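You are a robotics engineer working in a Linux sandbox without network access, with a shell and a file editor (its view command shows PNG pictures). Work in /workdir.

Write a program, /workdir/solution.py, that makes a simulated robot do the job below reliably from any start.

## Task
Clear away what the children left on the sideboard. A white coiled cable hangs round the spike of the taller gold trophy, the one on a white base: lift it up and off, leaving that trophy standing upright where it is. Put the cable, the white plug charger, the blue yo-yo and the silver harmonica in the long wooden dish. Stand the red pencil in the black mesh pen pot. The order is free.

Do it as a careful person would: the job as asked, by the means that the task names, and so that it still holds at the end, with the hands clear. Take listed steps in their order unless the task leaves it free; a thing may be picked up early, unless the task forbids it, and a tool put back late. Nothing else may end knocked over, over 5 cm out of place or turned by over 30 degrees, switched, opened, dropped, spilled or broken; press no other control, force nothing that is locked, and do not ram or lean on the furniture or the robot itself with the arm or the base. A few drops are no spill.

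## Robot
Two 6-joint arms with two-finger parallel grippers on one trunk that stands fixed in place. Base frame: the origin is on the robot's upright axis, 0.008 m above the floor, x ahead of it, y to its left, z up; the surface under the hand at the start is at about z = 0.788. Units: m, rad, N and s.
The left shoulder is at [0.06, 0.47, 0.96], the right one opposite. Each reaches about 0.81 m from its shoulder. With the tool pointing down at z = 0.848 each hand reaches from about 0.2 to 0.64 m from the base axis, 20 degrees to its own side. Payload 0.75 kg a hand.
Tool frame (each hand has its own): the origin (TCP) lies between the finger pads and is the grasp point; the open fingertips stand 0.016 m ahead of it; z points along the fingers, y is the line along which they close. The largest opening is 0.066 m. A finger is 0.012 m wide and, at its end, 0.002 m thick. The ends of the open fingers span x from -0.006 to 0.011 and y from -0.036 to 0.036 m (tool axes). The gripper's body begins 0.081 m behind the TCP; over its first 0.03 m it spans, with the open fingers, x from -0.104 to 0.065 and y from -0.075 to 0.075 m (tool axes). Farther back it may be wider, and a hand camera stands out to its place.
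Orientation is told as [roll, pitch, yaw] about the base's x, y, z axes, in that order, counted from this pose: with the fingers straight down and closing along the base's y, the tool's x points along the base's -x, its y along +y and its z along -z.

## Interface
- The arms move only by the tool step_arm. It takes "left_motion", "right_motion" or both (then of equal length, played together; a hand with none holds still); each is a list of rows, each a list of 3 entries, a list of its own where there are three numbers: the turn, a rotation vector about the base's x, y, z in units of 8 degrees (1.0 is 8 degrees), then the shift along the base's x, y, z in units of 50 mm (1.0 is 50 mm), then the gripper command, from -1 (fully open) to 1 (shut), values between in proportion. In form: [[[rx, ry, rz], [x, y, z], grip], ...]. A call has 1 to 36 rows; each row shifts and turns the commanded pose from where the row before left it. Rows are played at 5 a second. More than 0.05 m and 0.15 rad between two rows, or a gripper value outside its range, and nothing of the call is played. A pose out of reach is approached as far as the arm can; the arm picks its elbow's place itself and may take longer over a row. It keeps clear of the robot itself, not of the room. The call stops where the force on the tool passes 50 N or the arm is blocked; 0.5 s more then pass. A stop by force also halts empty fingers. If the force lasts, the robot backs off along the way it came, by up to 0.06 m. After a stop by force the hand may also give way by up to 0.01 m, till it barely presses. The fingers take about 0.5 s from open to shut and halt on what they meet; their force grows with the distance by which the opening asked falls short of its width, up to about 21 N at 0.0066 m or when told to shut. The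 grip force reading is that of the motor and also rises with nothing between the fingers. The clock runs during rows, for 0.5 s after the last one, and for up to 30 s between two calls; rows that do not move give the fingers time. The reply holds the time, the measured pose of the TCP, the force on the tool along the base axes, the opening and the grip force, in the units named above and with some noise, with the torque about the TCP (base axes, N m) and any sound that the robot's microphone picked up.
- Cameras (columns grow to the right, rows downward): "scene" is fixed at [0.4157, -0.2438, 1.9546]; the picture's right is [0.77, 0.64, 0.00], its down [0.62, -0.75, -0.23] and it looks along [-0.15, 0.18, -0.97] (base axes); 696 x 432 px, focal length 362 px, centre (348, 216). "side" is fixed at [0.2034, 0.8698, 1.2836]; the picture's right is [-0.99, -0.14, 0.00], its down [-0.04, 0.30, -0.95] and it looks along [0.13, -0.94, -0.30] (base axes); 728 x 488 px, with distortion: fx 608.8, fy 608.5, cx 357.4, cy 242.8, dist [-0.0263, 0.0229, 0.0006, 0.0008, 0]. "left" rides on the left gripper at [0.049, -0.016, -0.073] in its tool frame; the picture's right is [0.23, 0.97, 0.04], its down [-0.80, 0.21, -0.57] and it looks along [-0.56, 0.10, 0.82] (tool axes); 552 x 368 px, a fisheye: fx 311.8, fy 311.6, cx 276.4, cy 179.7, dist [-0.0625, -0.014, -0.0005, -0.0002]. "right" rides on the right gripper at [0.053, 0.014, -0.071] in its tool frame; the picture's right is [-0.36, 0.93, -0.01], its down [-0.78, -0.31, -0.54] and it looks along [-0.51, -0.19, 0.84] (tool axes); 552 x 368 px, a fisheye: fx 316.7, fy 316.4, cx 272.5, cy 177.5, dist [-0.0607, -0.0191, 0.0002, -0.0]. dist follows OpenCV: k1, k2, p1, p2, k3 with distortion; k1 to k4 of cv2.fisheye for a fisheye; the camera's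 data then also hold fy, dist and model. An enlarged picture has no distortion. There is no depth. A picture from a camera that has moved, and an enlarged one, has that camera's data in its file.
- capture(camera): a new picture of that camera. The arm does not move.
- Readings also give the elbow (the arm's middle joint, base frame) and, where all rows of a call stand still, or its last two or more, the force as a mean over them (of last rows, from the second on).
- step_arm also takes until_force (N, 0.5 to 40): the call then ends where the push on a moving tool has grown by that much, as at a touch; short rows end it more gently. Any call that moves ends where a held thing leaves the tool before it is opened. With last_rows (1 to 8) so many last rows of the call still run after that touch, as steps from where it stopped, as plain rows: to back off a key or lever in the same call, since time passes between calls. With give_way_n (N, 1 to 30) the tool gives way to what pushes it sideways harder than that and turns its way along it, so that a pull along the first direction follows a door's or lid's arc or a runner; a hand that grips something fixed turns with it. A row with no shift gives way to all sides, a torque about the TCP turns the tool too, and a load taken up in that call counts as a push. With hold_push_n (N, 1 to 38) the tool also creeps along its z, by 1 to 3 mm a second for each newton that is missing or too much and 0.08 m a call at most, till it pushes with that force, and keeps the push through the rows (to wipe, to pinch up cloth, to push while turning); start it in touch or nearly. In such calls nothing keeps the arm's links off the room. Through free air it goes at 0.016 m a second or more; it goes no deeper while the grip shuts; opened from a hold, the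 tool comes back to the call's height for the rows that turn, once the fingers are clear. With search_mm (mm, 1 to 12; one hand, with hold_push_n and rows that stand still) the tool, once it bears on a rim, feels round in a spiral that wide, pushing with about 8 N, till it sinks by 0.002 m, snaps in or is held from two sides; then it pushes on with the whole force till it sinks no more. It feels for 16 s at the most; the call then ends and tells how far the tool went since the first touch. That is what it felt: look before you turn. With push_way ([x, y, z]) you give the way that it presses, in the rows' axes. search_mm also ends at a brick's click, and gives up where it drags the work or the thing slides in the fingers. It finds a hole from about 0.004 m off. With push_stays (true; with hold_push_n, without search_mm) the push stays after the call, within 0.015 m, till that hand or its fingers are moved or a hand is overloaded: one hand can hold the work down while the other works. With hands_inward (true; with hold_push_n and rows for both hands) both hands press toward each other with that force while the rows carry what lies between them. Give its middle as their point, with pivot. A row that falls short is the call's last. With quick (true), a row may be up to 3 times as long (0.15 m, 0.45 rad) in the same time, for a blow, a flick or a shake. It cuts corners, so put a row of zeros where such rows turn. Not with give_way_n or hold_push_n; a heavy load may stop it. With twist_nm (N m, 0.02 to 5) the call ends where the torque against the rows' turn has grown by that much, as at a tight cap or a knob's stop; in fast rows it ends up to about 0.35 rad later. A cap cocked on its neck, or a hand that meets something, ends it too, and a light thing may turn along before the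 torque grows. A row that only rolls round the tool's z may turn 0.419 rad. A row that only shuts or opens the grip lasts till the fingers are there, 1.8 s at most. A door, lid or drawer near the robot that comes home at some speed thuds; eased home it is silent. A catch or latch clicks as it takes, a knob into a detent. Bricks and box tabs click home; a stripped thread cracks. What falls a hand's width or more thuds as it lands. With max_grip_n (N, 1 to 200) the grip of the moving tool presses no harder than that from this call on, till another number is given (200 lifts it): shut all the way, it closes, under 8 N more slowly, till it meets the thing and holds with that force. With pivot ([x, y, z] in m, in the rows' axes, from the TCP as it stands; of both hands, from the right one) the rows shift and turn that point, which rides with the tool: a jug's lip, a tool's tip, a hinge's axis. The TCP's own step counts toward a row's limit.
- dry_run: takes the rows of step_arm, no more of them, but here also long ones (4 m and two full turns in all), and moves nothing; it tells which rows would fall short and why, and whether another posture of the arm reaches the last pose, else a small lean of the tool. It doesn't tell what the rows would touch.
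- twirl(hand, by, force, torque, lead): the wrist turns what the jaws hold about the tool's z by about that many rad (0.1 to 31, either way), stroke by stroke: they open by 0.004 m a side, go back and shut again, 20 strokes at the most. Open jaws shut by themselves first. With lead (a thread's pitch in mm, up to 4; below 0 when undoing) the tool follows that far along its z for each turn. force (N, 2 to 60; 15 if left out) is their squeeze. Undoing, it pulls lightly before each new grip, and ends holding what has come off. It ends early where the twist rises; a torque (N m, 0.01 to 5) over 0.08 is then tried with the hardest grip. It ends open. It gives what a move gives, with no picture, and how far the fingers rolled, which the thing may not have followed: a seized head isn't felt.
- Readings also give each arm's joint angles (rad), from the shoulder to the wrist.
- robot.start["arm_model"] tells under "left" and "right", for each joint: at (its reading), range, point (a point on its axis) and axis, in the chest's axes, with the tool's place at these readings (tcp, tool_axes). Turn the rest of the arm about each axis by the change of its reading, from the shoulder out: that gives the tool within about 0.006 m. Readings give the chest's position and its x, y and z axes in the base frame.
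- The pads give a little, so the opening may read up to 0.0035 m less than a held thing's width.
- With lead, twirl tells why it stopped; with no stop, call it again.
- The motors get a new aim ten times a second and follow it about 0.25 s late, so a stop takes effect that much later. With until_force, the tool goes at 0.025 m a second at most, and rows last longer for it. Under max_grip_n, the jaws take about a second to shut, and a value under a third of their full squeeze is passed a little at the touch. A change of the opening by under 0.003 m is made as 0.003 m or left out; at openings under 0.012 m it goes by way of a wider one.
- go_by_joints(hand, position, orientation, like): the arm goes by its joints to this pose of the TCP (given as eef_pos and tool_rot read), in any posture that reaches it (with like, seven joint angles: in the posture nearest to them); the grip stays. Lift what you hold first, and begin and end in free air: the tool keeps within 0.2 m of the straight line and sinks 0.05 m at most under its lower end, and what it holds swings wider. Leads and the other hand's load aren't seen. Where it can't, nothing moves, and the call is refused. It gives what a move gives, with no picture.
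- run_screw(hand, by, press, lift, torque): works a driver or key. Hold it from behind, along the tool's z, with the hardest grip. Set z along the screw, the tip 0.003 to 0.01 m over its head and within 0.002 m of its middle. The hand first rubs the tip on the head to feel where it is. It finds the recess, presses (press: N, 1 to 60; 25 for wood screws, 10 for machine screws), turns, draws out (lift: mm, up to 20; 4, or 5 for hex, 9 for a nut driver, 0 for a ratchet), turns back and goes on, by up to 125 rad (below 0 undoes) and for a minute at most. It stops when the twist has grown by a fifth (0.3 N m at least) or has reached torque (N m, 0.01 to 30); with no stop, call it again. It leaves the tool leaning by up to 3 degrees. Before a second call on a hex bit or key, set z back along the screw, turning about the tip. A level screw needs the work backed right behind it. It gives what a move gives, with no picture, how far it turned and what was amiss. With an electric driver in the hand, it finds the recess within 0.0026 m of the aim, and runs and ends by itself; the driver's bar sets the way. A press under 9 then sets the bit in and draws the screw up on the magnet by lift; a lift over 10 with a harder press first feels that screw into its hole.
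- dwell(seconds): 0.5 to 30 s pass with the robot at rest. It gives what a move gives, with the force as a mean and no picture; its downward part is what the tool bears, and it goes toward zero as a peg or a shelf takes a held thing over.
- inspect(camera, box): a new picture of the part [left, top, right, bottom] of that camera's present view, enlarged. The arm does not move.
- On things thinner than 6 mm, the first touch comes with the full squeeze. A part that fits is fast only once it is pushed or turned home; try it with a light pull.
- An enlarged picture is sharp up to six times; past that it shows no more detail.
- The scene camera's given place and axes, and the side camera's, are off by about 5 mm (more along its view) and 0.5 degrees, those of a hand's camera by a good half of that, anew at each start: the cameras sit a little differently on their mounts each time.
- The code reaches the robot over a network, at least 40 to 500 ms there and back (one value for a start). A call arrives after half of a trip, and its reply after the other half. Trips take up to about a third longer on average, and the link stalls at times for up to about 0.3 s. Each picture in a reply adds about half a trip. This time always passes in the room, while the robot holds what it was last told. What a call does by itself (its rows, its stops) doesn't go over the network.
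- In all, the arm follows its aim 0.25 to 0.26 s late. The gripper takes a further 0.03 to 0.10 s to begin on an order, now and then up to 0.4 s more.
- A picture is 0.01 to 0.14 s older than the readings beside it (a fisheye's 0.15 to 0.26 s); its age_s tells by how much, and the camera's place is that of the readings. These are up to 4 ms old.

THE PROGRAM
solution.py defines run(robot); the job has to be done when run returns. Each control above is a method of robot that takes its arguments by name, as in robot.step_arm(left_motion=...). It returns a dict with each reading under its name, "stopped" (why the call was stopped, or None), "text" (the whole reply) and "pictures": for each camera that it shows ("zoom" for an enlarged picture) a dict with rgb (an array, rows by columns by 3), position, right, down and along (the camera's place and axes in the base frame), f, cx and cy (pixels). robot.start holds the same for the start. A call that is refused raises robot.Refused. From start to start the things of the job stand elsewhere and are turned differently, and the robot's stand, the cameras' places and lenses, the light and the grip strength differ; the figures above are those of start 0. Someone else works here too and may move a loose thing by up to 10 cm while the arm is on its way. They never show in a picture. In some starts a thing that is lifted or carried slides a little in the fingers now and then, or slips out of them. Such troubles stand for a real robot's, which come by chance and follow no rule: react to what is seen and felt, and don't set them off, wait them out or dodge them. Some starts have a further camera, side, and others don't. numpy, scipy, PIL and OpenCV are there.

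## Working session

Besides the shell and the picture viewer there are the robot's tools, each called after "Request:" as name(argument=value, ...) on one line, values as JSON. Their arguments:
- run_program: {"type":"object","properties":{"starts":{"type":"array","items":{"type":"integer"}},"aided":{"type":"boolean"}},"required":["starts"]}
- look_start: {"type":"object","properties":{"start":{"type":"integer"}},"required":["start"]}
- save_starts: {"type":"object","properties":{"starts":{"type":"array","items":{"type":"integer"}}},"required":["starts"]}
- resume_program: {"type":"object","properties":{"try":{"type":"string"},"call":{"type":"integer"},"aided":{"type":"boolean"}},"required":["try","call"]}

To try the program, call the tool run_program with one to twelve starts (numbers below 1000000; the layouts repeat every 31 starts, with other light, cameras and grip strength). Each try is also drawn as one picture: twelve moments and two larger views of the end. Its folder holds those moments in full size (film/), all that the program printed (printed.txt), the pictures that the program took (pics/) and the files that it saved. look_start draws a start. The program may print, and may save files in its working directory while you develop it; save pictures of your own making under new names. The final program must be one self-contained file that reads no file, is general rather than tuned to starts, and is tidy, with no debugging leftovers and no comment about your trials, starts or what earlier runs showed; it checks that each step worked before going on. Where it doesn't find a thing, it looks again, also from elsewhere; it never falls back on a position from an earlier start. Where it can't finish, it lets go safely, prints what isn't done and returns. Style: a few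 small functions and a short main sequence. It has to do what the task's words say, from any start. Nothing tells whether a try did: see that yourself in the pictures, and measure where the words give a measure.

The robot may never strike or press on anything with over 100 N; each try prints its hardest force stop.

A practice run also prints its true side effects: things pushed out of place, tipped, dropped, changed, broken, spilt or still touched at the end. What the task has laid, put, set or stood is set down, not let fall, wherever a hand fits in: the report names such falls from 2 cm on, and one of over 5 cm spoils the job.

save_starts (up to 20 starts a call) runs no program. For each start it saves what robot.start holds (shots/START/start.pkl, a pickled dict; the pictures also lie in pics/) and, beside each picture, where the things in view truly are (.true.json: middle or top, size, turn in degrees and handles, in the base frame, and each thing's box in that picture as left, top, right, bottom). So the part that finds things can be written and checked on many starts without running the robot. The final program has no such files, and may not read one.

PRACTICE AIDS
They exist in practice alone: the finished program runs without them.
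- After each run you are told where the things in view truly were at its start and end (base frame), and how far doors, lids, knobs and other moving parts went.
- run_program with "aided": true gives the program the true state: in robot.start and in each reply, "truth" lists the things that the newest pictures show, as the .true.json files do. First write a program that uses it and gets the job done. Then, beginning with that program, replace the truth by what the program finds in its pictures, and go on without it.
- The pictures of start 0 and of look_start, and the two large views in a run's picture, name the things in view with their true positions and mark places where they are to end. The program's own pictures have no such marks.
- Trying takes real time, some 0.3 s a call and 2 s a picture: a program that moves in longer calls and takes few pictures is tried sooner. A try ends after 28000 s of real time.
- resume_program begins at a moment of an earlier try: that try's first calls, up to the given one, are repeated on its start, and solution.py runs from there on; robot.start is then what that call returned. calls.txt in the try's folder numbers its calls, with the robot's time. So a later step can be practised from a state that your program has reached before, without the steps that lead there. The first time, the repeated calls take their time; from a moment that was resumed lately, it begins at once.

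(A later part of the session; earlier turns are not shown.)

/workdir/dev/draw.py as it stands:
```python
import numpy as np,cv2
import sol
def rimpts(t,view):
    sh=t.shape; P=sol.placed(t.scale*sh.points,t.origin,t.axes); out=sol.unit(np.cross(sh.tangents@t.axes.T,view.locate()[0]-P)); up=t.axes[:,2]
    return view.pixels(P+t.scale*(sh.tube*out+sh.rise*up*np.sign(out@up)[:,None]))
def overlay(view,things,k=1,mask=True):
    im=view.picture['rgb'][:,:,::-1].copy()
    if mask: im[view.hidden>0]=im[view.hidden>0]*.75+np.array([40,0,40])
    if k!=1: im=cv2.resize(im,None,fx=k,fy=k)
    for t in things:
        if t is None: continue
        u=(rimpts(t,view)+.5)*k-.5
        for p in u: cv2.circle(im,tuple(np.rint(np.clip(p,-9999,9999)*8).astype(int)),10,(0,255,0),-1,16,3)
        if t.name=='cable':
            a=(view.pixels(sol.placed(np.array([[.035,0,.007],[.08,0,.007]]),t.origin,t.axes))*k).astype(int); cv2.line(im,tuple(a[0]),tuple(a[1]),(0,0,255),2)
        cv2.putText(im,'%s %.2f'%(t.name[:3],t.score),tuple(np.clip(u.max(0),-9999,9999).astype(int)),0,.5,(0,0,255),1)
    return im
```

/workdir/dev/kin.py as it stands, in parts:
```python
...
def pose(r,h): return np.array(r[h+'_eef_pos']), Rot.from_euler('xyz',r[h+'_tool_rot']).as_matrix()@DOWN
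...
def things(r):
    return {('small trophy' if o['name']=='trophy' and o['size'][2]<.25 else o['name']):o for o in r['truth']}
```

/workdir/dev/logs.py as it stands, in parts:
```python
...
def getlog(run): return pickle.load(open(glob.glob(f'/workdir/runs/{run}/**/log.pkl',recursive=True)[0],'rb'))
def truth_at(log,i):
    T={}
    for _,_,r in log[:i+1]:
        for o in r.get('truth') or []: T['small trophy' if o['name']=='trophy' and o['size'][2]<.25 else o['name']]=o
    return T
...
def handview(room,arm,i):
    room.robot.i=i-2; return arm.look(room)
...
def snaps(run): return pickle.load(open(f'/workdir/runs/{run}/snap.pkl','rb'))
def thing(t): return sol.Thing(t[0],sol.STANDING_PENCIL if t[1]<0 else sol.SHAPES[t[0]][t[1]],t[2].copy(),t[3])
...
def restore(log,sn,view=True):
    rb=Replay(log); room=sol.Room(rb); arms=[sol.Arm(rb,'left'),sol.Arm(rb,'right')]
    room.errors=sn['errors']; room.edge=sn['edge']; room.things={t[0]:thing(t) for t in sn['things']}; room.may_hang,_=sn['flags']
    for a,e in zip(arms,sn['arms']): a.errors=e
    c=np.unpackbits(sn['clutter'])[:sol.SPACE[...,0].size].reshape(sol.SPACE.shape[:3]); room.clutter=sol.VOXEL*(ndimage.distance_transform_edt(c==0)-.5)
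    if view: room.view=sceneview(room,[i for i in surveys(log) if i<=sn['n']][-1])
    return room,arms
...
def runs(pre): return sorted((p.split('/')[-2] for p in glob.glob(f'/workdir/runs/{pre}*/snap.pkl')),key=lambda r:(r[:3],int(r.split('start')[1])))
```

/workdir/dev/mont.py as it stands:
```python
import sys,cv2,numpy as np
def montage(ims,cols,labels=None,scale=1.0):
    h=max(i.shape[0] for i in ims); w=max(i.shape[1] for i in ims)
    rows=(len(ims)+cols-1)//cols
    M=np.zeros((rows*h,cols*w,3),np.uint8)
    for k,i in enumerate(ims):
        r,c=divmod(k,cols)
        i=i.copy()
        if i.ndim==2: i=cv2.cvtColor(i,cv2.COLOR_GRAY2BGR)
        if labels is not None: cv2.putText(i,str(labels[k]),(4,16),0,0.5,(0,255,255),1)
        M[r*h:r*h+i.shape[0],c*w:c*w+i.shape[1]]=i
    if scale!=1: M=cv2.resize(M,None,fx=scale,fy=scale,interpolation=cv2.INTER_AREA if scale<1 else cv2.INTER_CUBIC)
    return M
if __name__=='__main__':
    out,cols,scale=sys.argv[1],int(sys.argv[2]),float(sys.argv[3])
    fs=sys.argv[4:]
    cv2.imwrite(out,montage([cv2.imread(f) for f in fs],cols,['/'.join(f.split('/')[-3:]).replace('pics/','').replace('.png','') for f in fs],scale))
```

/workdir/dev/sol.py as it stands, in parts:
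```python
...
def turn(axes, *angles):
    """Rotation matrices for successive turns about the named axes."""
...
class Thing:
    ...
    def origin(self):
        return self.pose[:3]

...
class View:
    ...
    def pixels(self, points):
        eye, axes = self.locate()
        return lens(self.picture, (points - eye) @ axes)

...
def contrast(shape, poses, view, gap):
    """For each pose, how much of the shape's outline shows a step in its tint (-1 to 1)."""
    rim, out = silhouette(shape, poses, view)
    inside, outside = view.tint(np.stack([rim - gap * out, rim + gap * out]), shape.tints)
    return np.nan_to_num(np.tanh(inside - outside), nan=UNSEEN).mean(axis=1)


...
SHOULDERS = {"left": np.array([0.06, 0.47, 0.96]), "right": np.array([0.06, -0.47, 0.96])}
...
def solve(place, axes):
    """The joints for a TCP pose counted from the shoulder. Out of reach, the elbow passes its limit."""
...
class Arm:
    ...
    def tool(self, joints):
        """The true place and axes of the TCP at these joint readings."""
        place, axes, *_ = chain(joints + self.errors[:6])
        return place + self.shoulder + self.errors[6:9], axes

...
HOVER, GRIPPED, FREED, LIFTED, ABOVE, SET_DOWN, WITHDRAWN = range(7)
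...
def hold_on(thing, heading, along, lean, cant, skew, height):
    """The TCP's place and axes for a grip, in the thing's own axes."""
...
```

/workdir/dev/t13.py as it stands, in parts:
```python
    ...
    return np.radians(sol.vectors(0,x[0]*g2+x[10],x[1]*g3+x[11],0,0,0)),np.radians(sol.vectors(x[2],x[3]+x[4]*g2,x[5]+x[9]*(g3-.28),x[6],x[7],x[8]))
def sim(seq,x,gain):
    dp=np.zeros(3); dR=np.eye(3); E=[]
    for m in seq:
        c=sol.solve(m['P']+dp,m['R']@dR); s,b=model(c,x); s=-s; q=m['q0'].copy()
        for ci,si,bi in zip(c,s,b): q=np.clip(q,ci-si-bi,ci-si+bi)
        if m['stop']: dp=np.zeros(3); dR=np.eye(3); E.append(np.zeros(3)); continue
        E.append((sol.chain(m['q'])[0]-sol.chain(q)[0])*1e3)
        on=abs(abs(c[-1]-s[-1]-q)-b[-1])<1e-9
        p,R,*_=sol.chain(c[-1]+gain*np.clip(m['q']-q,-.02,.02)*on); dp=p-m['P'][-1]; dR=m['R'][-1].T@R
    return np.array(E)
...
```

View /workdir/view/m1.png

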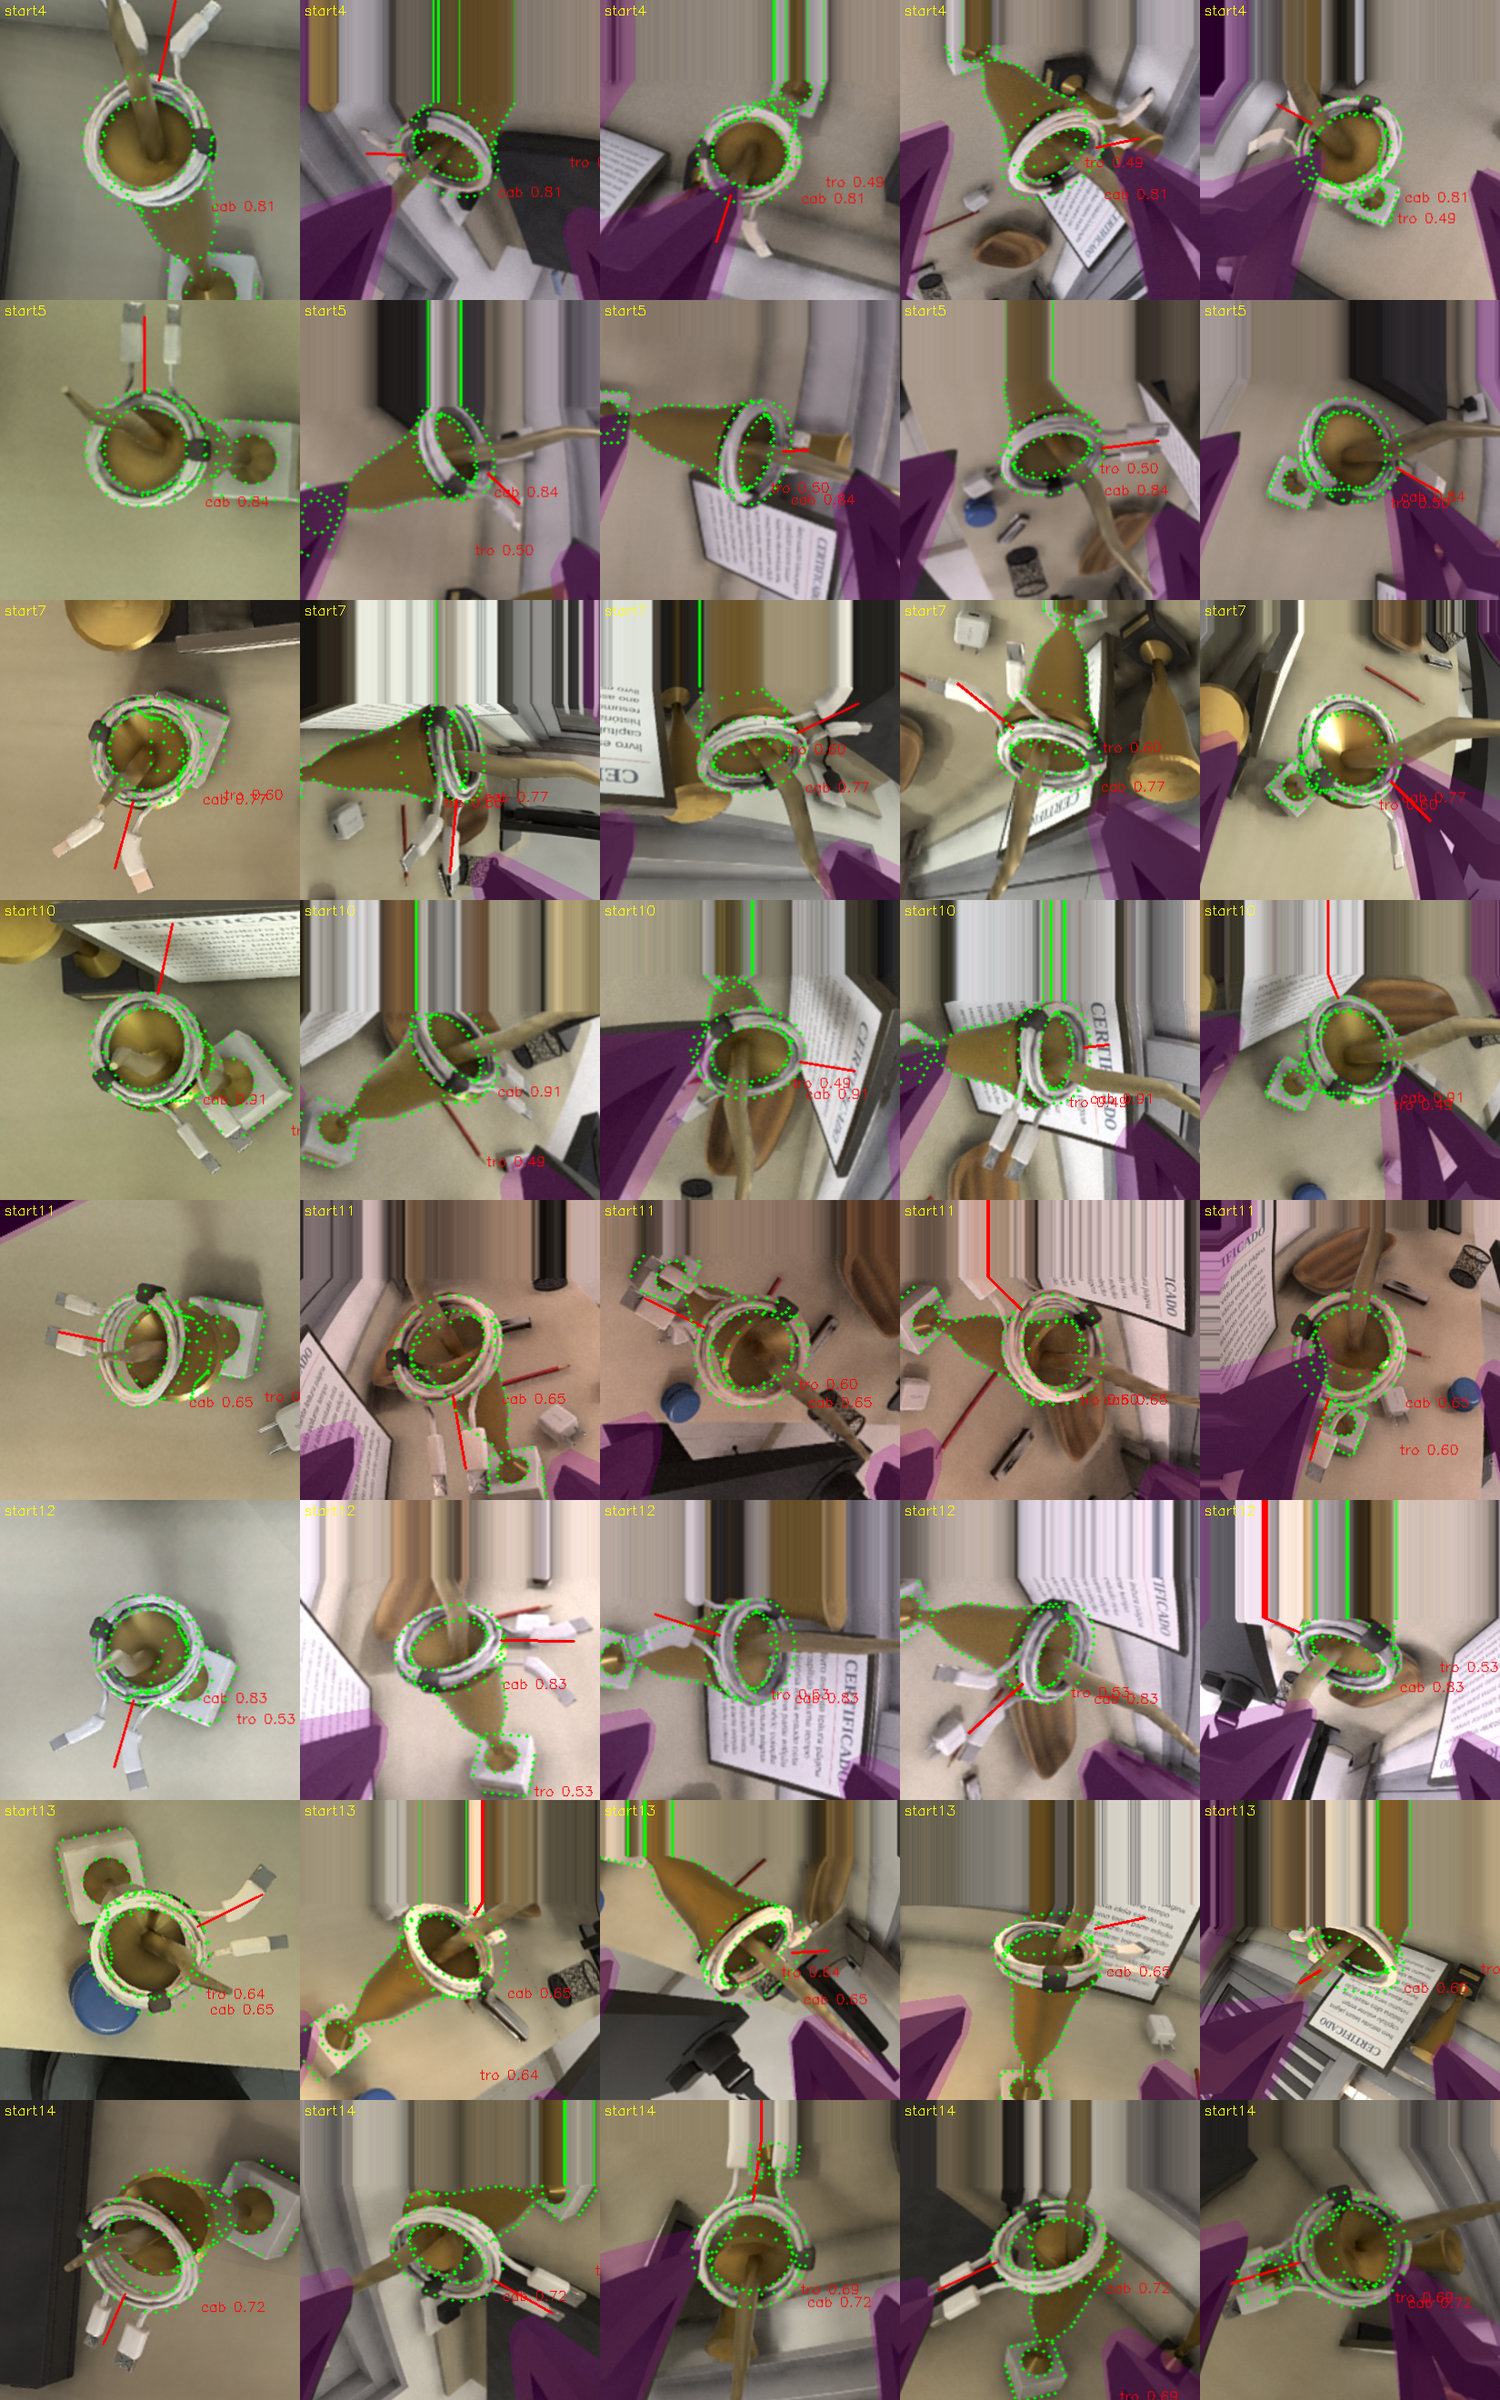

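```bash
cd /workdir/dev && cat > tr.py <<'E'
from logs import *
from scipy.spatial.transform import Rotation as Rot
np.set_printoptions(precision=2)
run,a,b=sys.argv[1],int(sys.argv[2]),int(sys.argv[3]); log=getlog(run)
meas=lambda r,h:(np.array(r[h+'_eef_pos'])-sol.SHOULDERS[h], sol.turn('zyxy',*r[h+'_tool_rot'][::-1],np.pi))
cmd={h:meas(log[0][2],h) for h in('left','right')}
for i,(n,k,r) in enumerate(log):
    if n!='step_arm': continue
    h=[x for x in k if x.endswith('motion')][0][:-7]; p,R=cmd[h]; Q=[]
    for w,d,g in k[h+'_motion']:
        p=p+np.array(d)*.05; R=Rot.from_rotvec(np.radians(8)*np.array(w)).as_matrix()@R; Q.append(sol.solve(p,R))
    cmd[h]=(p,R); m=meas(r,h)
    if a<=i<=b: print(i,h[0],len(Q),'t %.1f'%r['t'],'q',sol.solve(*m),'cmd-meas',((p-m[0])*1e3).round(),np.degrees(Q[-1]-sol.solve(*m)).round(1),'min bend %.2f j5 %.2f'%(np.min(Q,0)[2],np.min(Q,0)[4]),r['text'].split('\n')[0][:150])
    if r['stopped']: cmd[h]=m
E
tail -12 ../runs/009_start13/notes.txt | cut -c1-200; python3 tr.py 009_start13 98 107; echo; python3 tr.py 009_start12 107 121;grep "^\[107" ../runs/009_start12/notes.txt | cut -c1-200; echo; python3 tr.py 009_start4 157 200;  python3 tr.py 009_start4 282 340
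```

```text
[93 234.0]   slide True [-0.4 -1.2  2.3] [ 18.1 -27.8  -3.2] w 20.4
[93 234.0] set_down True cpu 2.4
[93 234.0] END True hover fix [0. 0. 0.] 0.65
[93 234.0] route ('left', None) cpu 1.0
[93 234.0] route ('left', 1) cpu 0.0
[99 240.0] SURVEY  |dish 0.77 -3 -1 |pen  0.79 -3 2 |cabl 0.80 4 16 |trop 0.64 -1 1 |yo-y 0.73 -1 1 |penc 0.88 -1 1 |harm 0.64 -5 0 |char 0.81 2 1
[99 240.0] plan left yo-yo dish 2394.0 cpu 0.5
[99 240.0] plan right yo-yo dish 2.5 cpu 2.3
[99 240.0] MOVE right yo-yo dish 2.5 [-2.05, 0.01, -0.61, -0.08, -0.04, 0.28, 0.03, -0.06, 0.08, 0.65, -0.18, -0.09, -0.02, 0.05, -1.19]
[100 246.9]   grip 66.0 -> 65.9
[100 246.9] route ('right', 2) cpu 0.1
[105 258.9]   grip 66.0 -> 65.9
100 r 2 t 246.9 q [ 1.47 -0.46  2.05  0.    1.55 -0.01] cmd-meas [-0. -2.  0.] [ 1.  -0.5  0.4 -1.  -0.2  0.8] min bend 2.06 j5 1.54 t: 246.9
101 r 26 t 253.0 q [1.19 0.63 1.14 0.15 1.08 2.  ] cmd-meas [4. 4. 5.] [-0.5  0.2 -0.9  1.1 -0.3 -0.4] min bend 1.13 j5 1.07 t: 253.0
102 r 12 t 256.1 q [1.13 0.93 0.83 0.21 0.76 2.83] cmd-meas [ 4.  6. 10.] [-0.3  0.  -1.   1.5 -1.  -0.6] min bend 0.82 j5 0.74 t: 256.1
105 r 2 t 258.9 q [1.13 0.93 0.84 0.21 0.75 2.83] cmd-meas [ 4.  5. 10.] [-0.3  0.  -1.1  1.5 -0.8 -0.7] min bend 0.82 j5 0.74 t: 258.9
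106 r 2 t 260.1 q [1.16 0.96 0.82 0.12 0.71 2.94] cmd-meas [1. 6. 9.] [-0.2 -0.  -0.8  1.8 -1.  -1.5] min bend 0.81 j5 0.70 t: 260.1

108 r 2 t 262.4 q [ 1.48 -0.46  2.05 -0.    1.55  0.01] cmd-meas [ 1. -1. -2.] [ 0.7 -0.4  0.7 -1.1 -0.8  0.2] min bend 2.06 j5 1.54 t: 262.4
109 r 13 t 265.9 q [1.18 0.05 1.55 0.16 1.49 0.74] cmd-meas [ 3.  5. -1.] [-0.1  1.2 -1.4 -0.1  0.2  0.4] min bend 1.52 j5 1.49 t: 265.9
110 r 19 t 270.6 q [1.1  0.98 0.73 0.56 1.08 2.07] cmd-meas [5. 6. 5.] [-0.6  1.4 -2.9  1.5  0.6 -0.4] min bend 0.67 j5 1.09 t: 270.6
113 r 2 t 273.7 q [1.1  0.98 0.72 0.56 1.07 2.07] cmd-meas [5. 4. 4.] [-0.6  1.3 -2.7  1.4  0.8 -0.7] min bend 0.67 j5 1.09 t: 273.7
114 r 2 t 275.0 q [1.1  1.05 0.64 0.57 1.11 2.04] cmd-meas [1. 6. 4.] [-0.3  2.4 -4.9  1.2  2.2 -0.5] min bend 0.55 j5 1.12 t: 275.0
115 r 2 t 276.2 q [1.1  1.16 0.47 0.57 1.19 2.02] cmd-meas [0. 5. 3.] [-0.2  3.6 -7.2  0.9  2.9  0.2] min bend 0.34 j5 1.19 t: 276.2
116 r 2 t 277.5 q [1.1  1.21 0.44 0.56 1.29 2.02] cmd-meas [-1.  4.  1.] [ -0.1   7.1 -14.2   0.4   6.6   3.2] min bend 0.19 j5 1.33 t: 277.5
117 r 2 t 278.7 q [1.1  1.21 0.44 0.56 1.3  2.02] cmd-meas [-0.  4.  1.] [ -0.1   7.1 -14.3   0.3   6.6   3.2] min bend 0.19 j5 1.41 t: 278.7
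118 r 8 t 281.1 q [1.07 1.22 0.42 0.59 1.41 1.99] cmd-meas [ 5.  1. -2.] [ -0.5   6.7 -13.2   0.2   5.9   3.1] min bend 0.19 j5 1.41 t: 281.1
119 r 12 t 284.5 q [1.09 0.69 0.99 0.21 1.66 1.17] cmd-meas [ 1.  1. 16.] [ 0.  -1.  -1.6 -0.1  1.4 -0.4] min bend 0.31 j5 1.50 t: 284.5
120 r 18 t 289.2 q [ 1.48 -0.46  2.05 -0.01  1.55  0.01] cmd-meas [ 1. -0. -3.] [ 0.7 -0.6  1.  -1.1 -1.2  0.3] min bend 1.01 j5 1.53 t: 289.2
[107 251.8] SURVEY  |dish 0.75 2 2 |pen  0.66 5 1 |cabl 0.67 6 -16 |trop 0.53 -5 1 |yo-y 0.83 1 1 |penc 0.82 -2 1 |harm 0.76 2 1 |char 0.85 5 -1
[107 251.8] plan left yo-yo dish 5.0 cpu 2.3
[107 251.8] plan right yo-yo dish 2.4 cpu 2.4
[107 251.8] MOVE right yo-yo dish 2.4 [-0.57, -0.08, -0.61, 0.03, 0.0, 0.3, 0.14, 0.02, 0.04, 0.63, -0.14, -0.25, 0.04, 0.08, -2.61]

157 r 2 t 370.4 q [ 1.48 -0.46  2.05  0.    1.56 -0.  ] cmd-meas [-1. -5. -2.] [ 1.1 -1.5  1.5 -0.9 -0.8  0.9] min bend 2.07 j5 1.54 t: 370.4
158 r 23 t 375.8 q [ 0.88  0.97  0.64 -0.18  1.23 -2.55] cmd-meas [ 2. -0.  3.] [-0.3 -2.4  4.5  0.3 -4.2 -0.2] min bend 0.71 j5 1.15 t: 375.8
161 r 2 t 379.0 q [ 0.88  0.98  0.63 -0.19  1.22 -2.55] cmd-meas [ 0. -1.  4.] [-0.4 -2.6  4.6  0.7 -3.8 -0.1] min bend 0.71 j5 1.15 t: 379.0
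162 r 2 t 380.3 q [ 0.88  1.01  0.62 -0.19  1.2  -2.56] cmd-meas [ 2. -1.  1.] [-0.5 -2.3  4.7  0.7 -4.1 -0.2] min bend 0.70 j5 1.13 t: 380.3
163 r 2 t 381.4 q [ 0.88  1.03  0.62 -0.19  1.18 -2.56] cmd-meas [ 2. -2. -2.] [-0.5 -1.8  4.   0.8 -3.7 -0.5] min bend 0.69 j5 1.11 t: 381.4
164 r 2 t 382.7 q [ 0.87  1.06  0.62 -0.18  1.15 -2.56] cmd-meas [ 3. -0. -1.] [-0.5 -1.3  2.8  0.7 -3.  -0.7] min bend 0.67 j5 1.10 t: 382.7
165 r 2 t 383.9 q [ 0.87  1.11  0.57 -0.18  1.16 -2.57] cmd-meas [3. 0. 4.] [-0.5 -2.1  3.8  0.7 -3.7 -0.4] min bend 0.64 j5 1.10 t: 383.9
166 r 2 t 385.3 q [ 0.87  1.12  0.57 -0.18  1.16 -2.57] cmd-meas [3. 0. 3.] [-0.4 -2.2  4.   0.6 -3.8 -0.3] min bend 0.64 j5 1.10 t: 385.3
167 r 4 t 387.0 q [ 0.88  1.07  0.59 -0.2   1.18 -2.56] cmd-meas [ 3.  3. 32.] [-0.2 -5.1  4.6  0.4 -3.7 -0.1] min bend 0.66 j5 1.11 t: 387.0
168 r 5 t 389.2 q [ 0.89  0.98  0.64 -0.23  1.2  -2.53] cmd-meas [ 2.  2. 31.] [-0.3 -4.8  4.1  0.4 -3.6 -0.3] min bend 0.69 j5 1.12 t: 389.2
169 r 24 t 394.8 q [ 1.49 -0.43  1.98 -0.01  1.62  0.01] cmd-meas [ -3.  -6. -11.] [-0.4 -2.7  4.   1.  -3.6 -0.3] min bend 0.65 j5 1.20 t: 394.8
175 r 2 t 405.3 q [ 1.49 -0.43  1.98 -0.01  1.62  0.01] cmd-meas [ -1.  -5. -11.] [-0.4 -2.7  4.   0.7 -3.8 -0.4] min bend 2.05 j5 1.56 t: 405.3
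176 r 22 t 410.6 q [ 0.88  0.96  0.62 -0.2   1.26 -2.52] cmd-meas [ 1.  1. -6.] [ 0.1  1.  -0.9 -0.3  0.1  0.3] min bend 0.60 j5 1.26 t: 410.6
179 r 2 t 413.9 q [ 0.88  0.96  0.62 -0.21  1.25 -2.52] cmd-meas [-1.  2. -7.] [ 0.1  1.1 -0.9  0.1  0.2  0.3] min bend 0.60 j5 1.26 t: 413.9
180 r 3 t 415.3 q [ 0.88  1.    0.57 -0.21  1.25 -2.51] cmd-meas [ 0. -1. -6.] [-0.1  0.2  0.8 -0.  -0.6  0.4] min bend 0.58 j5 1.24 t: 415.3
181 r 3 t 416.7 q [ 0.88  1.02  0.59 -0.2   1.2  -2.51] cmd-meas [ -0.  -2. -10.] [-0.1  1.3 -0.8  0.1  0.6  0.2] min bend 0.58 j5 1.21 t: 416.7
182 r 3 t 418.1 q [ 0.87  1.08  0.56 -0.2   1.21 -2.51] cmd-meas [-0. -1. -8.] [ 0.   0.9 -0.3 -0.2 -0.1  0.5] min bend 0.55 j5 1.20 t: 418.1
183 r 3 t 419.5 q [ 0.87  1.12  0.55 -0.21  1.18 -2.51] cmd-meas [ 0.  1. -7.] [-0.   1.4 -1.5  0.3  0.5  0.1] min bend 0.52 j5 1.19 t: 419.5
184 r 2 t 421.0 q [ 0.87  1.12  0.54 -0.2   1.18 -2.51] cmd-meas [-1. -0. -7.] [-0.   1.1 -1.1  0.2  0.6  0.2] min bend 0.52 j5 1.19 t: 421.0
185 r 2 t 422.6 q [ 0.87  1.12  0.54 -0.2   1.18 -2.51] cmd-meas [-1. -0. -7.] [-0.   1.1 -1.1  0.2  0.5  0.2] min bend 0.52 j5 1.19 t: 422.6
186 r 7 t 424.8 q [ 0.89  0.98  0.63 -0.2   1.24 -2.5 ] cmd-meas [-2.  1. 21.] [ 0.1 -2.3  0.7  0.3  0.3 -0.1] min bend 0.56 j5 1.20 t: 424.8
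187 r 23 t 430.3 q [ 1.48 -0.46  2.04  0.    1.55 -0.  ] cmd-meas [ -4.  -6. -11.] [-0.2 -2.8  4.1  1.1 -3.6 -0.2] min bend 0.68 j5 1.25 t: 430.3
193 r 2 t 440.5 q [ 1.48 -0.46  2.05  0.01  1.55 -0.  ] cmd-meas [ -3.  -5. -10.] [-0.1 -2.7  3.9  0.8 -3.7 -0.1] min bend 2.12 j5 1.49 t: 440.5
194 r 18 t 445.0 q [ 1.03  0.37  1.68 -0.18  1.27 -1.97] cmd-meas [  1.   3. -13.] [-0.3  1.9 -0.3  0.7 -1.2 -0.6] min bend 1.68 j5 1.25 t: 445.0
197 r 2 t 448.3 q [ 1.03  0.37  1.68 -0.18  1.27 -1.97] cmd-meas [  0.   2. -12.] [-0.4  1.8 -0.3  0.9 -0.8 -0.6] min bend 1.68 j5 1.25 t: 448.3
198 r 2 t 449.6 q [ 1.03  0.39  1.71 -0.18  1.22 -1.97] cmd-meas [ -1.  -2. -16.] [-0.3  1.9  0.3  0.6 -1.1  0. ] min bend 1.71 j5 1.20 t: 449.6
199 r 2 t 450.9 q [ 1.03  0.41  1.74 -0.18  1.18 -1.96] cmd-meas [ -1.  -2. -15.] [-0.3  2.   0.2  0.6 -1.  -0.3] min bend 1.73 j5 1.16 t: 450.9
200 r 2 t 452.1 q [ 1.03  0.44  1.76 -0.19  1.14 -1.96] cmd-meas [ -0.  -2. -15.] [-0.5  2.   0.1  0.7 -1.1 -0.3] min bend 1.75 j5 1.12 t: 452.1
282 r 2 t 602.4 q [ 1.49 -0.45  2.04 -0.01  1.55  0.01] cmd-meas [-2. -2. -7.] [-0.4 -2.6  3.3  1.  -3.9 -0.7] min bend 2.10 j5 1.49 t: 602.4
283 r 21 t 607.5 q [ 0.92  0.93  0.77 -0.21  0.92  0.51] cmd-meas [ 2. -1. -6.] [-0.3 -2.   6.1 -0.8 -6.9  1.2] min bend 0.88 j5 0.80 t: 607.5
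286 r 2 t 610.8 q [ 0.92  0.93  0.78 -0.21  0.91  0.51] cmd-meas [ 1. -2. -7.] [-0.2 -2.   6.  -0.7 -6.5  1.2] min bend 0.88 j5 0.80 t: 610.8
287 r 2 t 612.0 q [ 0.92  0.97  0.74 -0.21  0.91  0.51] cmd-meas [ 2.  0. -5.] [-0.3 -1.9  5.8 -0.5 -6.9  0.9] min bend 0.84 j5 0.79 t: 612.0
288 r 2 t 613.3 q [ 0.91  1.02  0.7  -0.2   0.9   0.51] cmd-meas [ 2.  1. -4.] [-0.3 -2.   5.7 -0.4 -6.7  0.8] min bend 0.80 j5 0.78 t: 613.3
289 r 2 t 614.5 q [ 0.91  1.07  0.64 -0.2   0.91  0.5 ] cmd-meas [ 1. -1. -5.] [-0.3 -2.4  6.6 -0.4 -6.8  0.8] min bend 0.76 j5 0.79 t: 614.5
290 r 2 t 615.7 q [ 0.91  1.12  0.58 -0.2   0.92  0.5 ] cmd-meas [ 2. -1. -5.] [-0.3 -2.5  6.9 -0.4 -7.1  0.8] min bend 0.70 j5 0.79 t: 615.7
291 r 2 t 617.9 q [ 0.91  1.13  0.57 -0.19  0.92  0.49] cmd-meas [ 1. -1. -4.] [-0.3 -3.   7.6 -0.6 -7.4  1. ] min bend 0.70 j5 0.79 t: 617.9
292 r 3 t 619.4 q [ 0.91  1.09  0.59 -0.18  0.94  0.45] cmd-meas [ 2.  1. 27.] [-0.3 -6.1  8.5 -0.3 -7.3  0.7] min bend 0.72 j5 0.80 t: 619.4
293 r 5 t 621.5 q [ 0.9   1.02  0.6  -0.16  0.97  0.38] cmd-meas [ 1.  1. 28.] [-0.2 -6.1  8.4 -0.1 -7.4  0.3] min bend 0.74 j5 0.82 t: 621.5
294 r 23 t 626.9 q [ 1.46 -0.47  2.    0.01  1.58 -0.02] cmd-meas [ -4.  -6. -12.] [ 1.3 -0.7  2.7 -0.6 -1.3  0.7] min bend 0.61 j5 0.98 t: 626.9
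300 r 2 t 638.9 q [ 1.46 -0.47  2.    0.02  1.58 -0.01] cmd-meas [ -2.  -4. -12.] [ 1.1 -0.5  2.6 -0.7 -1.5  0.4] min bend 2.05 j5 1.56 t: 638.9
301 r 24 t 644.6 q [ 0.94  0.99  0.58 -0.2   1.2  -2.61] cmd-meas [ 1. -2. -7.] [-0.2 -3.9  9.7 -1.  -8.5  0.9] min bend 0.75 j5 1.05 t: 644.6
304 r 2 t 648.0 q [ 0.93  1.    0.57 -0.2   1.2  -2.61] cmd-meas [-0. -2. -7.] [-0.  -4.2 10.2 -1.1 -8.5  1.2] min bend 0.75 j5 1.05 t: 648.0
305 r 2 t 649.2 q [ 0.93  1.07  0.44 -0.19  1.27 -2.63] cmd-meas [ 1. -1. -9.] [-0.  -4.5 11.4 -1.1 -9.3  1.7] min bend 0.64 j5 1.11 t: 649.2
306 r 2 t 650.5 q [ 0.93  1.07  0.5  -0.2   1.2  -2.61] cmd-meas [ 2. -0. -8.] [-0.1 -3.6  9.4 -1.2 -8.4  1.4] min bend 0.66 j5 1.06 t: 650.5
307 r 2 t 651.8 q [ 0.93  1.07  0.5  -0.2   1.2  -2.61] cmd-meas [ 3. -0. -6.] [-0.1 -3.7  9.2 -1.1 -8.3  1.3] min bend 0.66 j5 1.06 t: 651.8
308 r 3 t 653.2 q [ 0.94  0.99  0.56 -0.21  1.2  -2.6 ] cmd-meas [-2. -0. 20.] [ 0.2 -7.5 12.1 -1.2 -9.7  1.6] min bend 0.67 j5 1.03 t: 653.2
309 r 24 t 658.8 q [ 1.47 -0.42  1.93 -0.    1.65  0.  ] cmd-meas [ -3.  -7. -12.] [ 1.  -1.1  3.2 -0.5 -1.5  0.8] min bend 0.65 j5 1.15 t: 658.8
315 r 2 t 670.7 q [ 1.48 -0.42  1.93 -0.    1.66  0.01] cmd-meas [ -1.  -6. -12.] [ 0.6 -1.   3.1 -0.5 -1.6  0.6] min bend 1.99 j5 1.63 t: 670.7
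316 r 24 t 676.3 q [ 0.94  0.96  0.6  -0.21  1.2  -2.61] cmd-meas [ 3. -0. -7.] [-0.2 -3.3  8.5 -0.9 -8.2  0.8] min bend 0.75 j5 1.06 t: 676.3
319 r 2 t 679.3 q [ 0.93  0.97  0.58 -0.2   1.21 -2.62] cmd-meas [ 2. -2. -7.] [-0.1 -3.9  9.7 -1.1 -8.6  1.5] min bend 0.75 j5 1.06 t: 679.3
320 r 3 t 680.8 q [ 0.93  1.05  0.42 -0.2   1.29 -2.63] cmd-meas [ 1. -2. -7.] [ -0.2  -6.4  14.7  -1.1 -11.3   2.2] min bend 0.66 j5 1.09 t: 680.8
321 r 2 t 681.9 q [ 0.93  1.05  0.42 -0.2   1.29 -2.63] cmd-meas [ 1. -2. -7.] [ -0.1  -6.4  14.7  -1.1 -11.2   2.2] min bend 0.67 j5 1.09 t: 681.9
322 r 5 t 683.8 q [ 0.93  0.98  0.55 -0.21  1.21 -2.6 ] cmd-meas [-2.  0. 21.] [ 0.3 -7.2 11.4 -1.3 -9.1  1.6] min bend 0.60 j5 1.05 t: 683.8
323 r 24 t 689.5 q [ 1.49 -0.41  1.9  -0.01  1.69  0.02] cmd-meas [ -2.  -8. -12.] [ 0.5 -1.4  3.3 -0.3 -1.5  0.2] min bend 0.66 j5 1.14 t: 689.5
329 r 2 t 701.2 q [ 1.49 -0.41  1.9  -0.01  1.69  0.02] cmd-meas [ -1.  -7. -12.] [ 0.5 -1.2  3.2 -0.6 -1.6  0.2] min bend 1.96 j5 1.66 t: 701.2
330 r 25 t 707.1 q [ 0.94  0.95  0.61 -0.21  1.18 -2.63] cmd-meas [ 2. -1. -6.] [-0.2 -3.9  9.4 -0.9 -8.8  0.9] min bend 0.78 j5 1.03 t: 707.1
333 r 2 t 710.3 q [ 0.93  0.95  0.61 -0.21  1.17 -2.64] cmd-meas [ 1. -2. -6.] [-0.1 -3.9  9.5 -1.3 -8.4  1.4] min bend 0.78 j5 1.03 t: 710.3
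334 r 3 t 711.7 q [ 0.93  0.99  0.51 -0.21  1.22 -2.64] cmd-meas [  1.  -4. -11.] [-0.3 -4.6 11.7 -0.8 -9.3  1.6] min bend 0.70 j5 1.05 t: 711.7
335 r 2 t 713.0 q [ 0.93  0.99  0.51 -0.21  1.22 -2.64] cmd-meas [  1.  -4. -11.] [-0.3 -4.7 11.8 -0.9 -9.3  1.6] min bend 0.71 j5 1.05 t: 713.0
336 r 6 t 715.1 q [ 0.93  0.94  0.63 -0.21  1.16 -2.63] cmd-meas [-1.  1. 21.] [ 0.1 -6.3  9.4 -0.9 -8.1  1.5] min bend 0.65 j5 1.02 t: 715.1
337 r 25 t 721.0 q [ 1.49 -0.42  1.93 -0.01  1.66  0.02] cmd-meas [ -2.  -7. -12.] [ 0.7 -1.1  3.1 -0.2 -1.3  0.5] min bend 0.75 j5 1.08 t: 721.0
```

```bash
cd /workdir/dev && cat timeline.py; python3 timeline.py 009_start4 charger | cut -c1-1200; grep "MOVE" ../runs/009_start4/notes.txt | cut -c1-200; python3 - <<'E'
import sys; sys.path.insert(0,'/workdir/dev')
from logs import *
log=getlog('009_start4')
for i in (78,166,167,168,184,291,292,293): print(i,[l for l in log[i][2]['text'].split('\n') if not l.startswith(('left_e','left_t','left_j','right_e','right_t','right_j','chest','left_f','right_f'))])
E
sed -i 's/np.clip(m\[.q.\]-q,-.02,.02)\*on/(m["q"]-q)/; s/dp=np.zeros(3); dR=np.eye(3); E=\[\]/dp,dR=init(seq[0]["q0"],x); E=[]/; s/dp=np.zeros(3); dR=np.eye(3); E.append/dp,dR=init(m["q"],x); E.append/; s/^def sim(seq,x,gain):/def init(q,x):\n    p,R,*_=sol.chain(q); p2,R2,*_=sol.chain(q-model(q,x)[0]); return p2-p,R.T@R2\ndef sim(seq,x,gain):/' t13.py; python3 t13.py 008; python3 t13.py 009
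```

```text
from logs import *
for run in runs(sys.argv[1]):
    log=getlog(run); last={}; line=run
    for i,(n,k,r) in enumerate(log):
        for o in r.get('truth') or []:
            nm='small trophy' if o['name']=='trophy' and o['size'][2]<.25 else o['name']
            if not any(a in nm for a in sys.argv[2:]): continue
            c=np.array(o['centre'])
            if nm not in last: last[nm]=c
            if np.linalg.norm(c-last[nm])>.0045: line+=' | %d %s %s'%(i,nm[-5:],np.rint((c-last[nm])*1e3).astype(int)); last[nm]=c
    print(line)
009_start4 | 167 arger [-2 -3 23] | 168 arger [  3  -1 -23] | 181 arger [ 1 54  0] | 292 arger [ 0 -1 22] | 293 arger [-15 -16 -22]
[64 166.1] MOVE left cable table 5.6 [2.07, 0.0, -1.03, -0.2, -0.01, -0.04, -0.06, -0.31, 0.04, -0.71, -0.24, -0.28, 0.14, 0.06, -0.53]
[95 242.1] MOVE left cable table 5.1 [1.89, 0.01, -0.92, -0.22, 0.01, 0.03, 0.18, -0.17, 0.19, -0.75, -0.25, -0.54, 0.09, 0.02, -0.44]
[127 310.2] MOVE right yo-yo dish 1.0 [-2.15, 0.01, -0.4, -0.03, -0.0, 0.17, 0.08, -0.06, -0.11, 0.67, -0.0, -0.44, -0.02, 0.06, -1.15]
[156 360.3] MOVE right charger dish 1.8 [-2.57, -0.07, -0.33, -0.04, -0.02, -0.14, 0.01, -0.07, -0.03, 0.17, -0.38, -0.13, 0.06, 0.03, -0.51]
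[174 394.8] MOVE right charger dish 1.4 [3.43, -0.07, -0.33, -0.04, -0.05, -0.03, 0.01, -0.07, -0.09, 0.05, 0.05, -0.38, -0.07, 0.02, 1.12]
[192 430.3] MOVE right harmonica dish 3.0 [-1.39, 0.34, -0.05, 0.23, -0.0, 0.18, 0.0, 0.01, -0.05, -0.51, 0.14, -0.79, 0.01, 0.01, 2.53]
[221 481.4] MOVE right cable dish 3.2 [-3.35, -0.05, -0.15, 0.03, 0.01, 0.0, -0.03, 0.04, -0.04, -0.17, 0.2, 0.02, -0.23, -0.19, -0.96]
[251 532.0] MOVE right pencil pen pot 2.4 [-2.29, 0.77, 0.52, 0.03, -0.0, 0.0, -0.02, 0.03, 0.04, 0.24, 0.84, -0.67, -0.05, 0.01, 1.46]
[281 590.1] MOVE right charger dish 5.5 [1.45, -0.05, 0.53, 0.1, 0.09, -0.03, -0.0, -0.05, 0.12, 0.07, -0.32, 0.25, -0.21, 0.03, 0.88]
[299 626.9] MOVE right charger dish 4.8 [2.04, 0.02, -0.42, -0.04, 0.0, 0.04, 0.03, -0.04, -0.06, 0.08, -0.38, 0.3, -0.14, 0.01, 0.87]
[314 658.8] MOVE right charger dish 4.8 [-2.53, -0.05, -0.41, -0.04, -0.0, 0.03, 0.04, -0.03, -0.04, 0.07, -0.37, 0.26, -0.18, 0.01, 0.85]
[328 689.5] MOVE right charger dish 4.9 [-1.88, -0.01, -0.42, -0.03, 0.02, 0.07, 0.06, -0.06, -0.12, 0.06, 0.02, 0.28, -0.21, -0.04, 1.04]
78 ['t: 199.9', 'left_wrist_force: [-3.9, 0.1, -2.1]', 'left_gripper_width: 0.0', 'left_grasp_force: 25.3', 'right_wrist_force: [-0.6, -1.9, -3.0]', 'right_gripper_width: 0.066', 'right_grasp_force: 0.0', "left joints allow a turn about the tool's z of: [4.538, -1.396]", 'stopped in row 5 (left hand): the held thing left the tool; the commanded pose is now the measured one']
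166 ['t: 385.3', 'left_wrist_force: [2.4, -10.9, 4.7]', 'left_mean force: [2.15, -11.29, 4.76]', 'left_gripper_width: 0.019', 'left_grasp_force: 0.0', 'right_wrist_force: [-19.2, -21.4, 2.7]', 'right_mean force: [-19.59, -22.35, 2.61]', 'right_gripper_width: 0.0347', 'right_grasp_force: 32.9', "right joints allow a turn about the tool's z of: [5.585, -0.349]"]
167 ['t: 387.0', 'left_wrist_force: [2.9, -11.1, 4.6]', 'left_gripper_width: 0.019', 'left_grasp_force: 0.0', 'right_wrist_force: [22.5, 25.5, -5.8]', 'right_gripper_width: 0.0347', 'right_grasp_force: 33.1', "right joints allow a turn about the tool's z of: [5.585, -0.349]"]
168 ['t: 389.2', 'left_wrist_force: [-1.0, 3.4, -2.5]', 'left_gripper_width: 0.019', 'left_grasp_force: 0.1', 'right_wrist_force: [-1.2, -0.9, 1.3]', 'right_gripper_width: 0.0', 'right_grasp_force: 25.6', "right joints allow a turn about the tool's z of: [5.585, -0.524]", 'stopped in row 5 (right hand): the held thing left the tool; the commanded pose is now the measured one']
184 ['t: 421.0', 'left_wrist_force: [-0.1, 1.8, -1.6]', 'left_mean force: [-0.77, 2.27, -2.77]', 'left_gripper_width: 0.019', 'left_grasp_force: 0.1', 'right_wrist_force: [-6.1, -6.8, 2.1]', 'right_mean force: [-9.5, -10.61, 2.91]', 'right_gripper_width: 0.0', 'right_grasp_force: 26.6', "right joints allow a turn about the tool's z of: [5.411, -0.524]"]
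291 ['t: 617.9', 'left_wrist_force: [-0.7, 1.9, -1.4]', 'left_mean force: [-0.74, 2.16, -2.22]', 'left_gripper_width: 0.019', 'left_grasp_force: 0.2', 'right_wrist_force: [-21.3, -28.0, 3.1]', 'right_mean force: [-21.53, -27.2, 1.99]', 'right_gripper_width: 0.036', 'right_grasp_force: 32.7', "right joints allow a turn about the tool's z of: [2.443, -3.491]"]
292 ['t: 619.4', 'left_wrist_force: [-0.2, 2.9, -2.3]', 'left_gripper_width: 0.019', 'left_grasp_force: 0.1', 'right_wrist_force: [15.3, 21.8, -5.8]', 'right_gripper_width: 0.036', 'right_grasp_force: 32.9', "right joints allow a turn about the tool's z of: [2.618, -3.491]"]
293 ['t: 621.5', 'left_wrist_force: [-1.5, 1.5, -2.9]', 'left_gripper_width: 0.019', 'left_grasp_force: 0.1', 'right_wrist_force: [-1.7, -2.3, 1.0]', 'right_gripper_width: 0.0', 'right_grasp_force: 26.1', "right joints allow a turn about the tool's z of: [2.618, -3.316]", 'stopped in row 5 (right hand): the held thing left the tool; the commanded pose is now the measured one']
0 slides [3.3 5.7 7.8] first [3.1 5.  7.8] swings [3.  5.5 7. ]
0.2 slides [1.5 2.8 4.9] first [1.5 2.8 4.8] swings [1.7 3.1 4.6]
0.35 slides [1.5 3.1 5.5] first [1.5 3.2 4.4] swings [1.7 3.3 4.2]
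0.5 slides [1.5 3.2 5.8] first [1.6 3.3 5.5] swings [1.7 3.3 4.4]
0.7 slides [1.5 3.2 6.6] first [1.7 3.2 6.4] swings [1.8 3.4 4.5]
1 slides [1.6 3.7 6.9] first [1.7 3.7 5.8] swings [1.9 3.8 5.4]
0 slides [3.2 6.3 8. ] first [2.8 5.3 7.7] swings [3.1 6.5 9. ]
0.2 slides [1.4 3.  4.5] first [1.4 2.8 4.5] swings [1.7 3.1 6.3]
0.35 slides [1.3 3.  4.4] first [1.3 2.8 4. ] swings [1.7 3.1 5.6]
0.5 slides [1.3 3.  4.3] first [1.4 2.7 4.3] swings [1.7 3.2 6.1]
0.7 slides [1.4 3.2 4.4] first [1.4 2.8 4.2] swings [1.7 3.3 6.4]
1 slides [1.5 3.3 4.9] first [1.6 3.1 4.7] swings [1.9 3.3 7. ]
```

```bash
cd /workdir/dev && cat > vlift.py <<'E'
from logs import *
import re
ims=[];lab=[]
for run in [r for p in sys.argv[1:] for r in runs(p)]:
    log=getlog(run); SN=snaps(run); notes=open(f'/workdir/runs/{run}/notes.txt').read()
    for m in re.finditer(r'\[(\d+) [\d.]+\] LIFTED.*(\[.*\])',notes):
        i=int(m.group(1)); sn=[s for s in SN if s['tag']=='move' and s['n']<i][-1]; side,t,goal,ch,cost=sn['move']
        room,arms=restore(log,sn,False); arm=arms[side=='right']; v=handview(room,arm,i); th=thing(t)
        hold,ha=sol.hold_on(th,*ch[None,sol.GRIP].T); p,R=arm.tool(arm.joints); A=R@ha[0].T
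        th.pose[:3]=p-A@hold[0]; th.pose[3:6]=sol.Rotation.from_matrix(A).as_euler('XYZ'); th.score=sol.contrast(th.shape,th.pose[None],v,.002)[0]
        T=truth_at(log,i); c=T['coiled cable']; tip=T['trophy']['foot_top_z'][1]; tr=room.things['trophy']
        im=overlay(v,[th],1,False); cv2.circle(im,v.pixels(tr.origin+sol.UP*sol.SPIKE_HEIGHT*tr.scale).astype(int),4,(0,255,255),-1)
        ang=np.degrees(np.arctan2(*(hold[0]+ha[0]@sol.FINGERTIPS)[1::-1]))
        ims.append(im); lab.append(run[4:]+' '+m.group(2)+' at %.0f w%.1f'%(ang,arm.width*1e3))
        print(run,'grip at %.0f'%ang,np.round(ch[:9],2).tolist(),'tip err %.0f'%((room.table+sol.SPIKE_HEIGHT*tr.scale-tip)*1e3),'planned %.0f'%((th.origin[2]+.007-tip)*1e3),m.group(2),((np.array(c['corners'])[:,2]-tip)*1e3 if 'corners' in c else (np.array(c['foot_top_z'])-tip)*1e3))
cv2.imwrite('../view/m1.png',montage(ims,3,lab))
E
python3 vlift.py 009; python3 timeline.py 009 trophy; grep -h "left the tool" ../runs/008*/notes.txt
```

```text
009_start4 grip at -161 [1.89, 0.01, -0.92, -0.22, 0.01, 0.03, 0.18, -0.17, 0.19] tip err -6 planned 31 [10.  7. 26.] [26. 30. 26. 25.]
009_start5 grip at -174 [-1.45, -0.07, -0.99, 0.16, 0.06, -0.06, 0.01, -0.27, -0.18] tip err -1 planned 38 [ 12. -10.  45.] [13. 78.]
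009_start7 grip at -148 [-1.0, -0.05, -1.05, 0.21, -0.01, 0.05, 0.0, 0.02, 0.19] tip err -26 planned 3 [-11.   7.  -6.] [  9. -18. -19.  -4.]
009_start10 grip at 58 [2.59, -0.03, -1.03, 0.17, 0.04, 0.02, -0.09, -0.02, -0.07] tip err 1 planned 33 [-18.  -4.  29.] [15. 43.]
009_start11 grip at 106 [0.25, 0.01, -0.85, -0.16, -0.01, 0.04, 0.11, -0.28, 0.18] tip err 2 planned 43 [-4. 21. 48.] [21. 74.]
009_start12 grip at -156 [1.99, 0.15, 1.05, -0.3, -0.04, 0.05, -0.09, -0.06, -0.24] tip err 2 planned 36 [-11.  12.  32.] [38. 23. 27. 33.]
009_start13 grip at 118 [0.54, 0.0, 1.04, -0.06, 0.0, -0.11, -0.27, -0.08, -0.17] tip err 4 planned 44 [ 1. -6. 38.] [48. 38. 38. 36.]
009_start14 grip at -31 [1.07, -0.04, -0.88, 0.09, 0.01, -0.12, -0.03, -0.12, -0.18] tip err 1 planned 34 [-16.  14.  31.] [ 5. 57.]
009_start4
009_start5
009_start7 | 85 rophy [ 28 -53   4] | 112 rophy [0 6 1] | 113 rophy [-36  76  -5]
009_start10
009_start11
009_start12 | 87 rophy [ 5 -2  0]
009_start13
009_start14
[92 187.8] STOP stopped in row 7 (right hand): the held thing left the tool; the commanded pose is now the measured one []
[98 201.8] STOP stopped in row 4 (right hand): the held thing left the tool; the commanded pose is now the measured one []
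```

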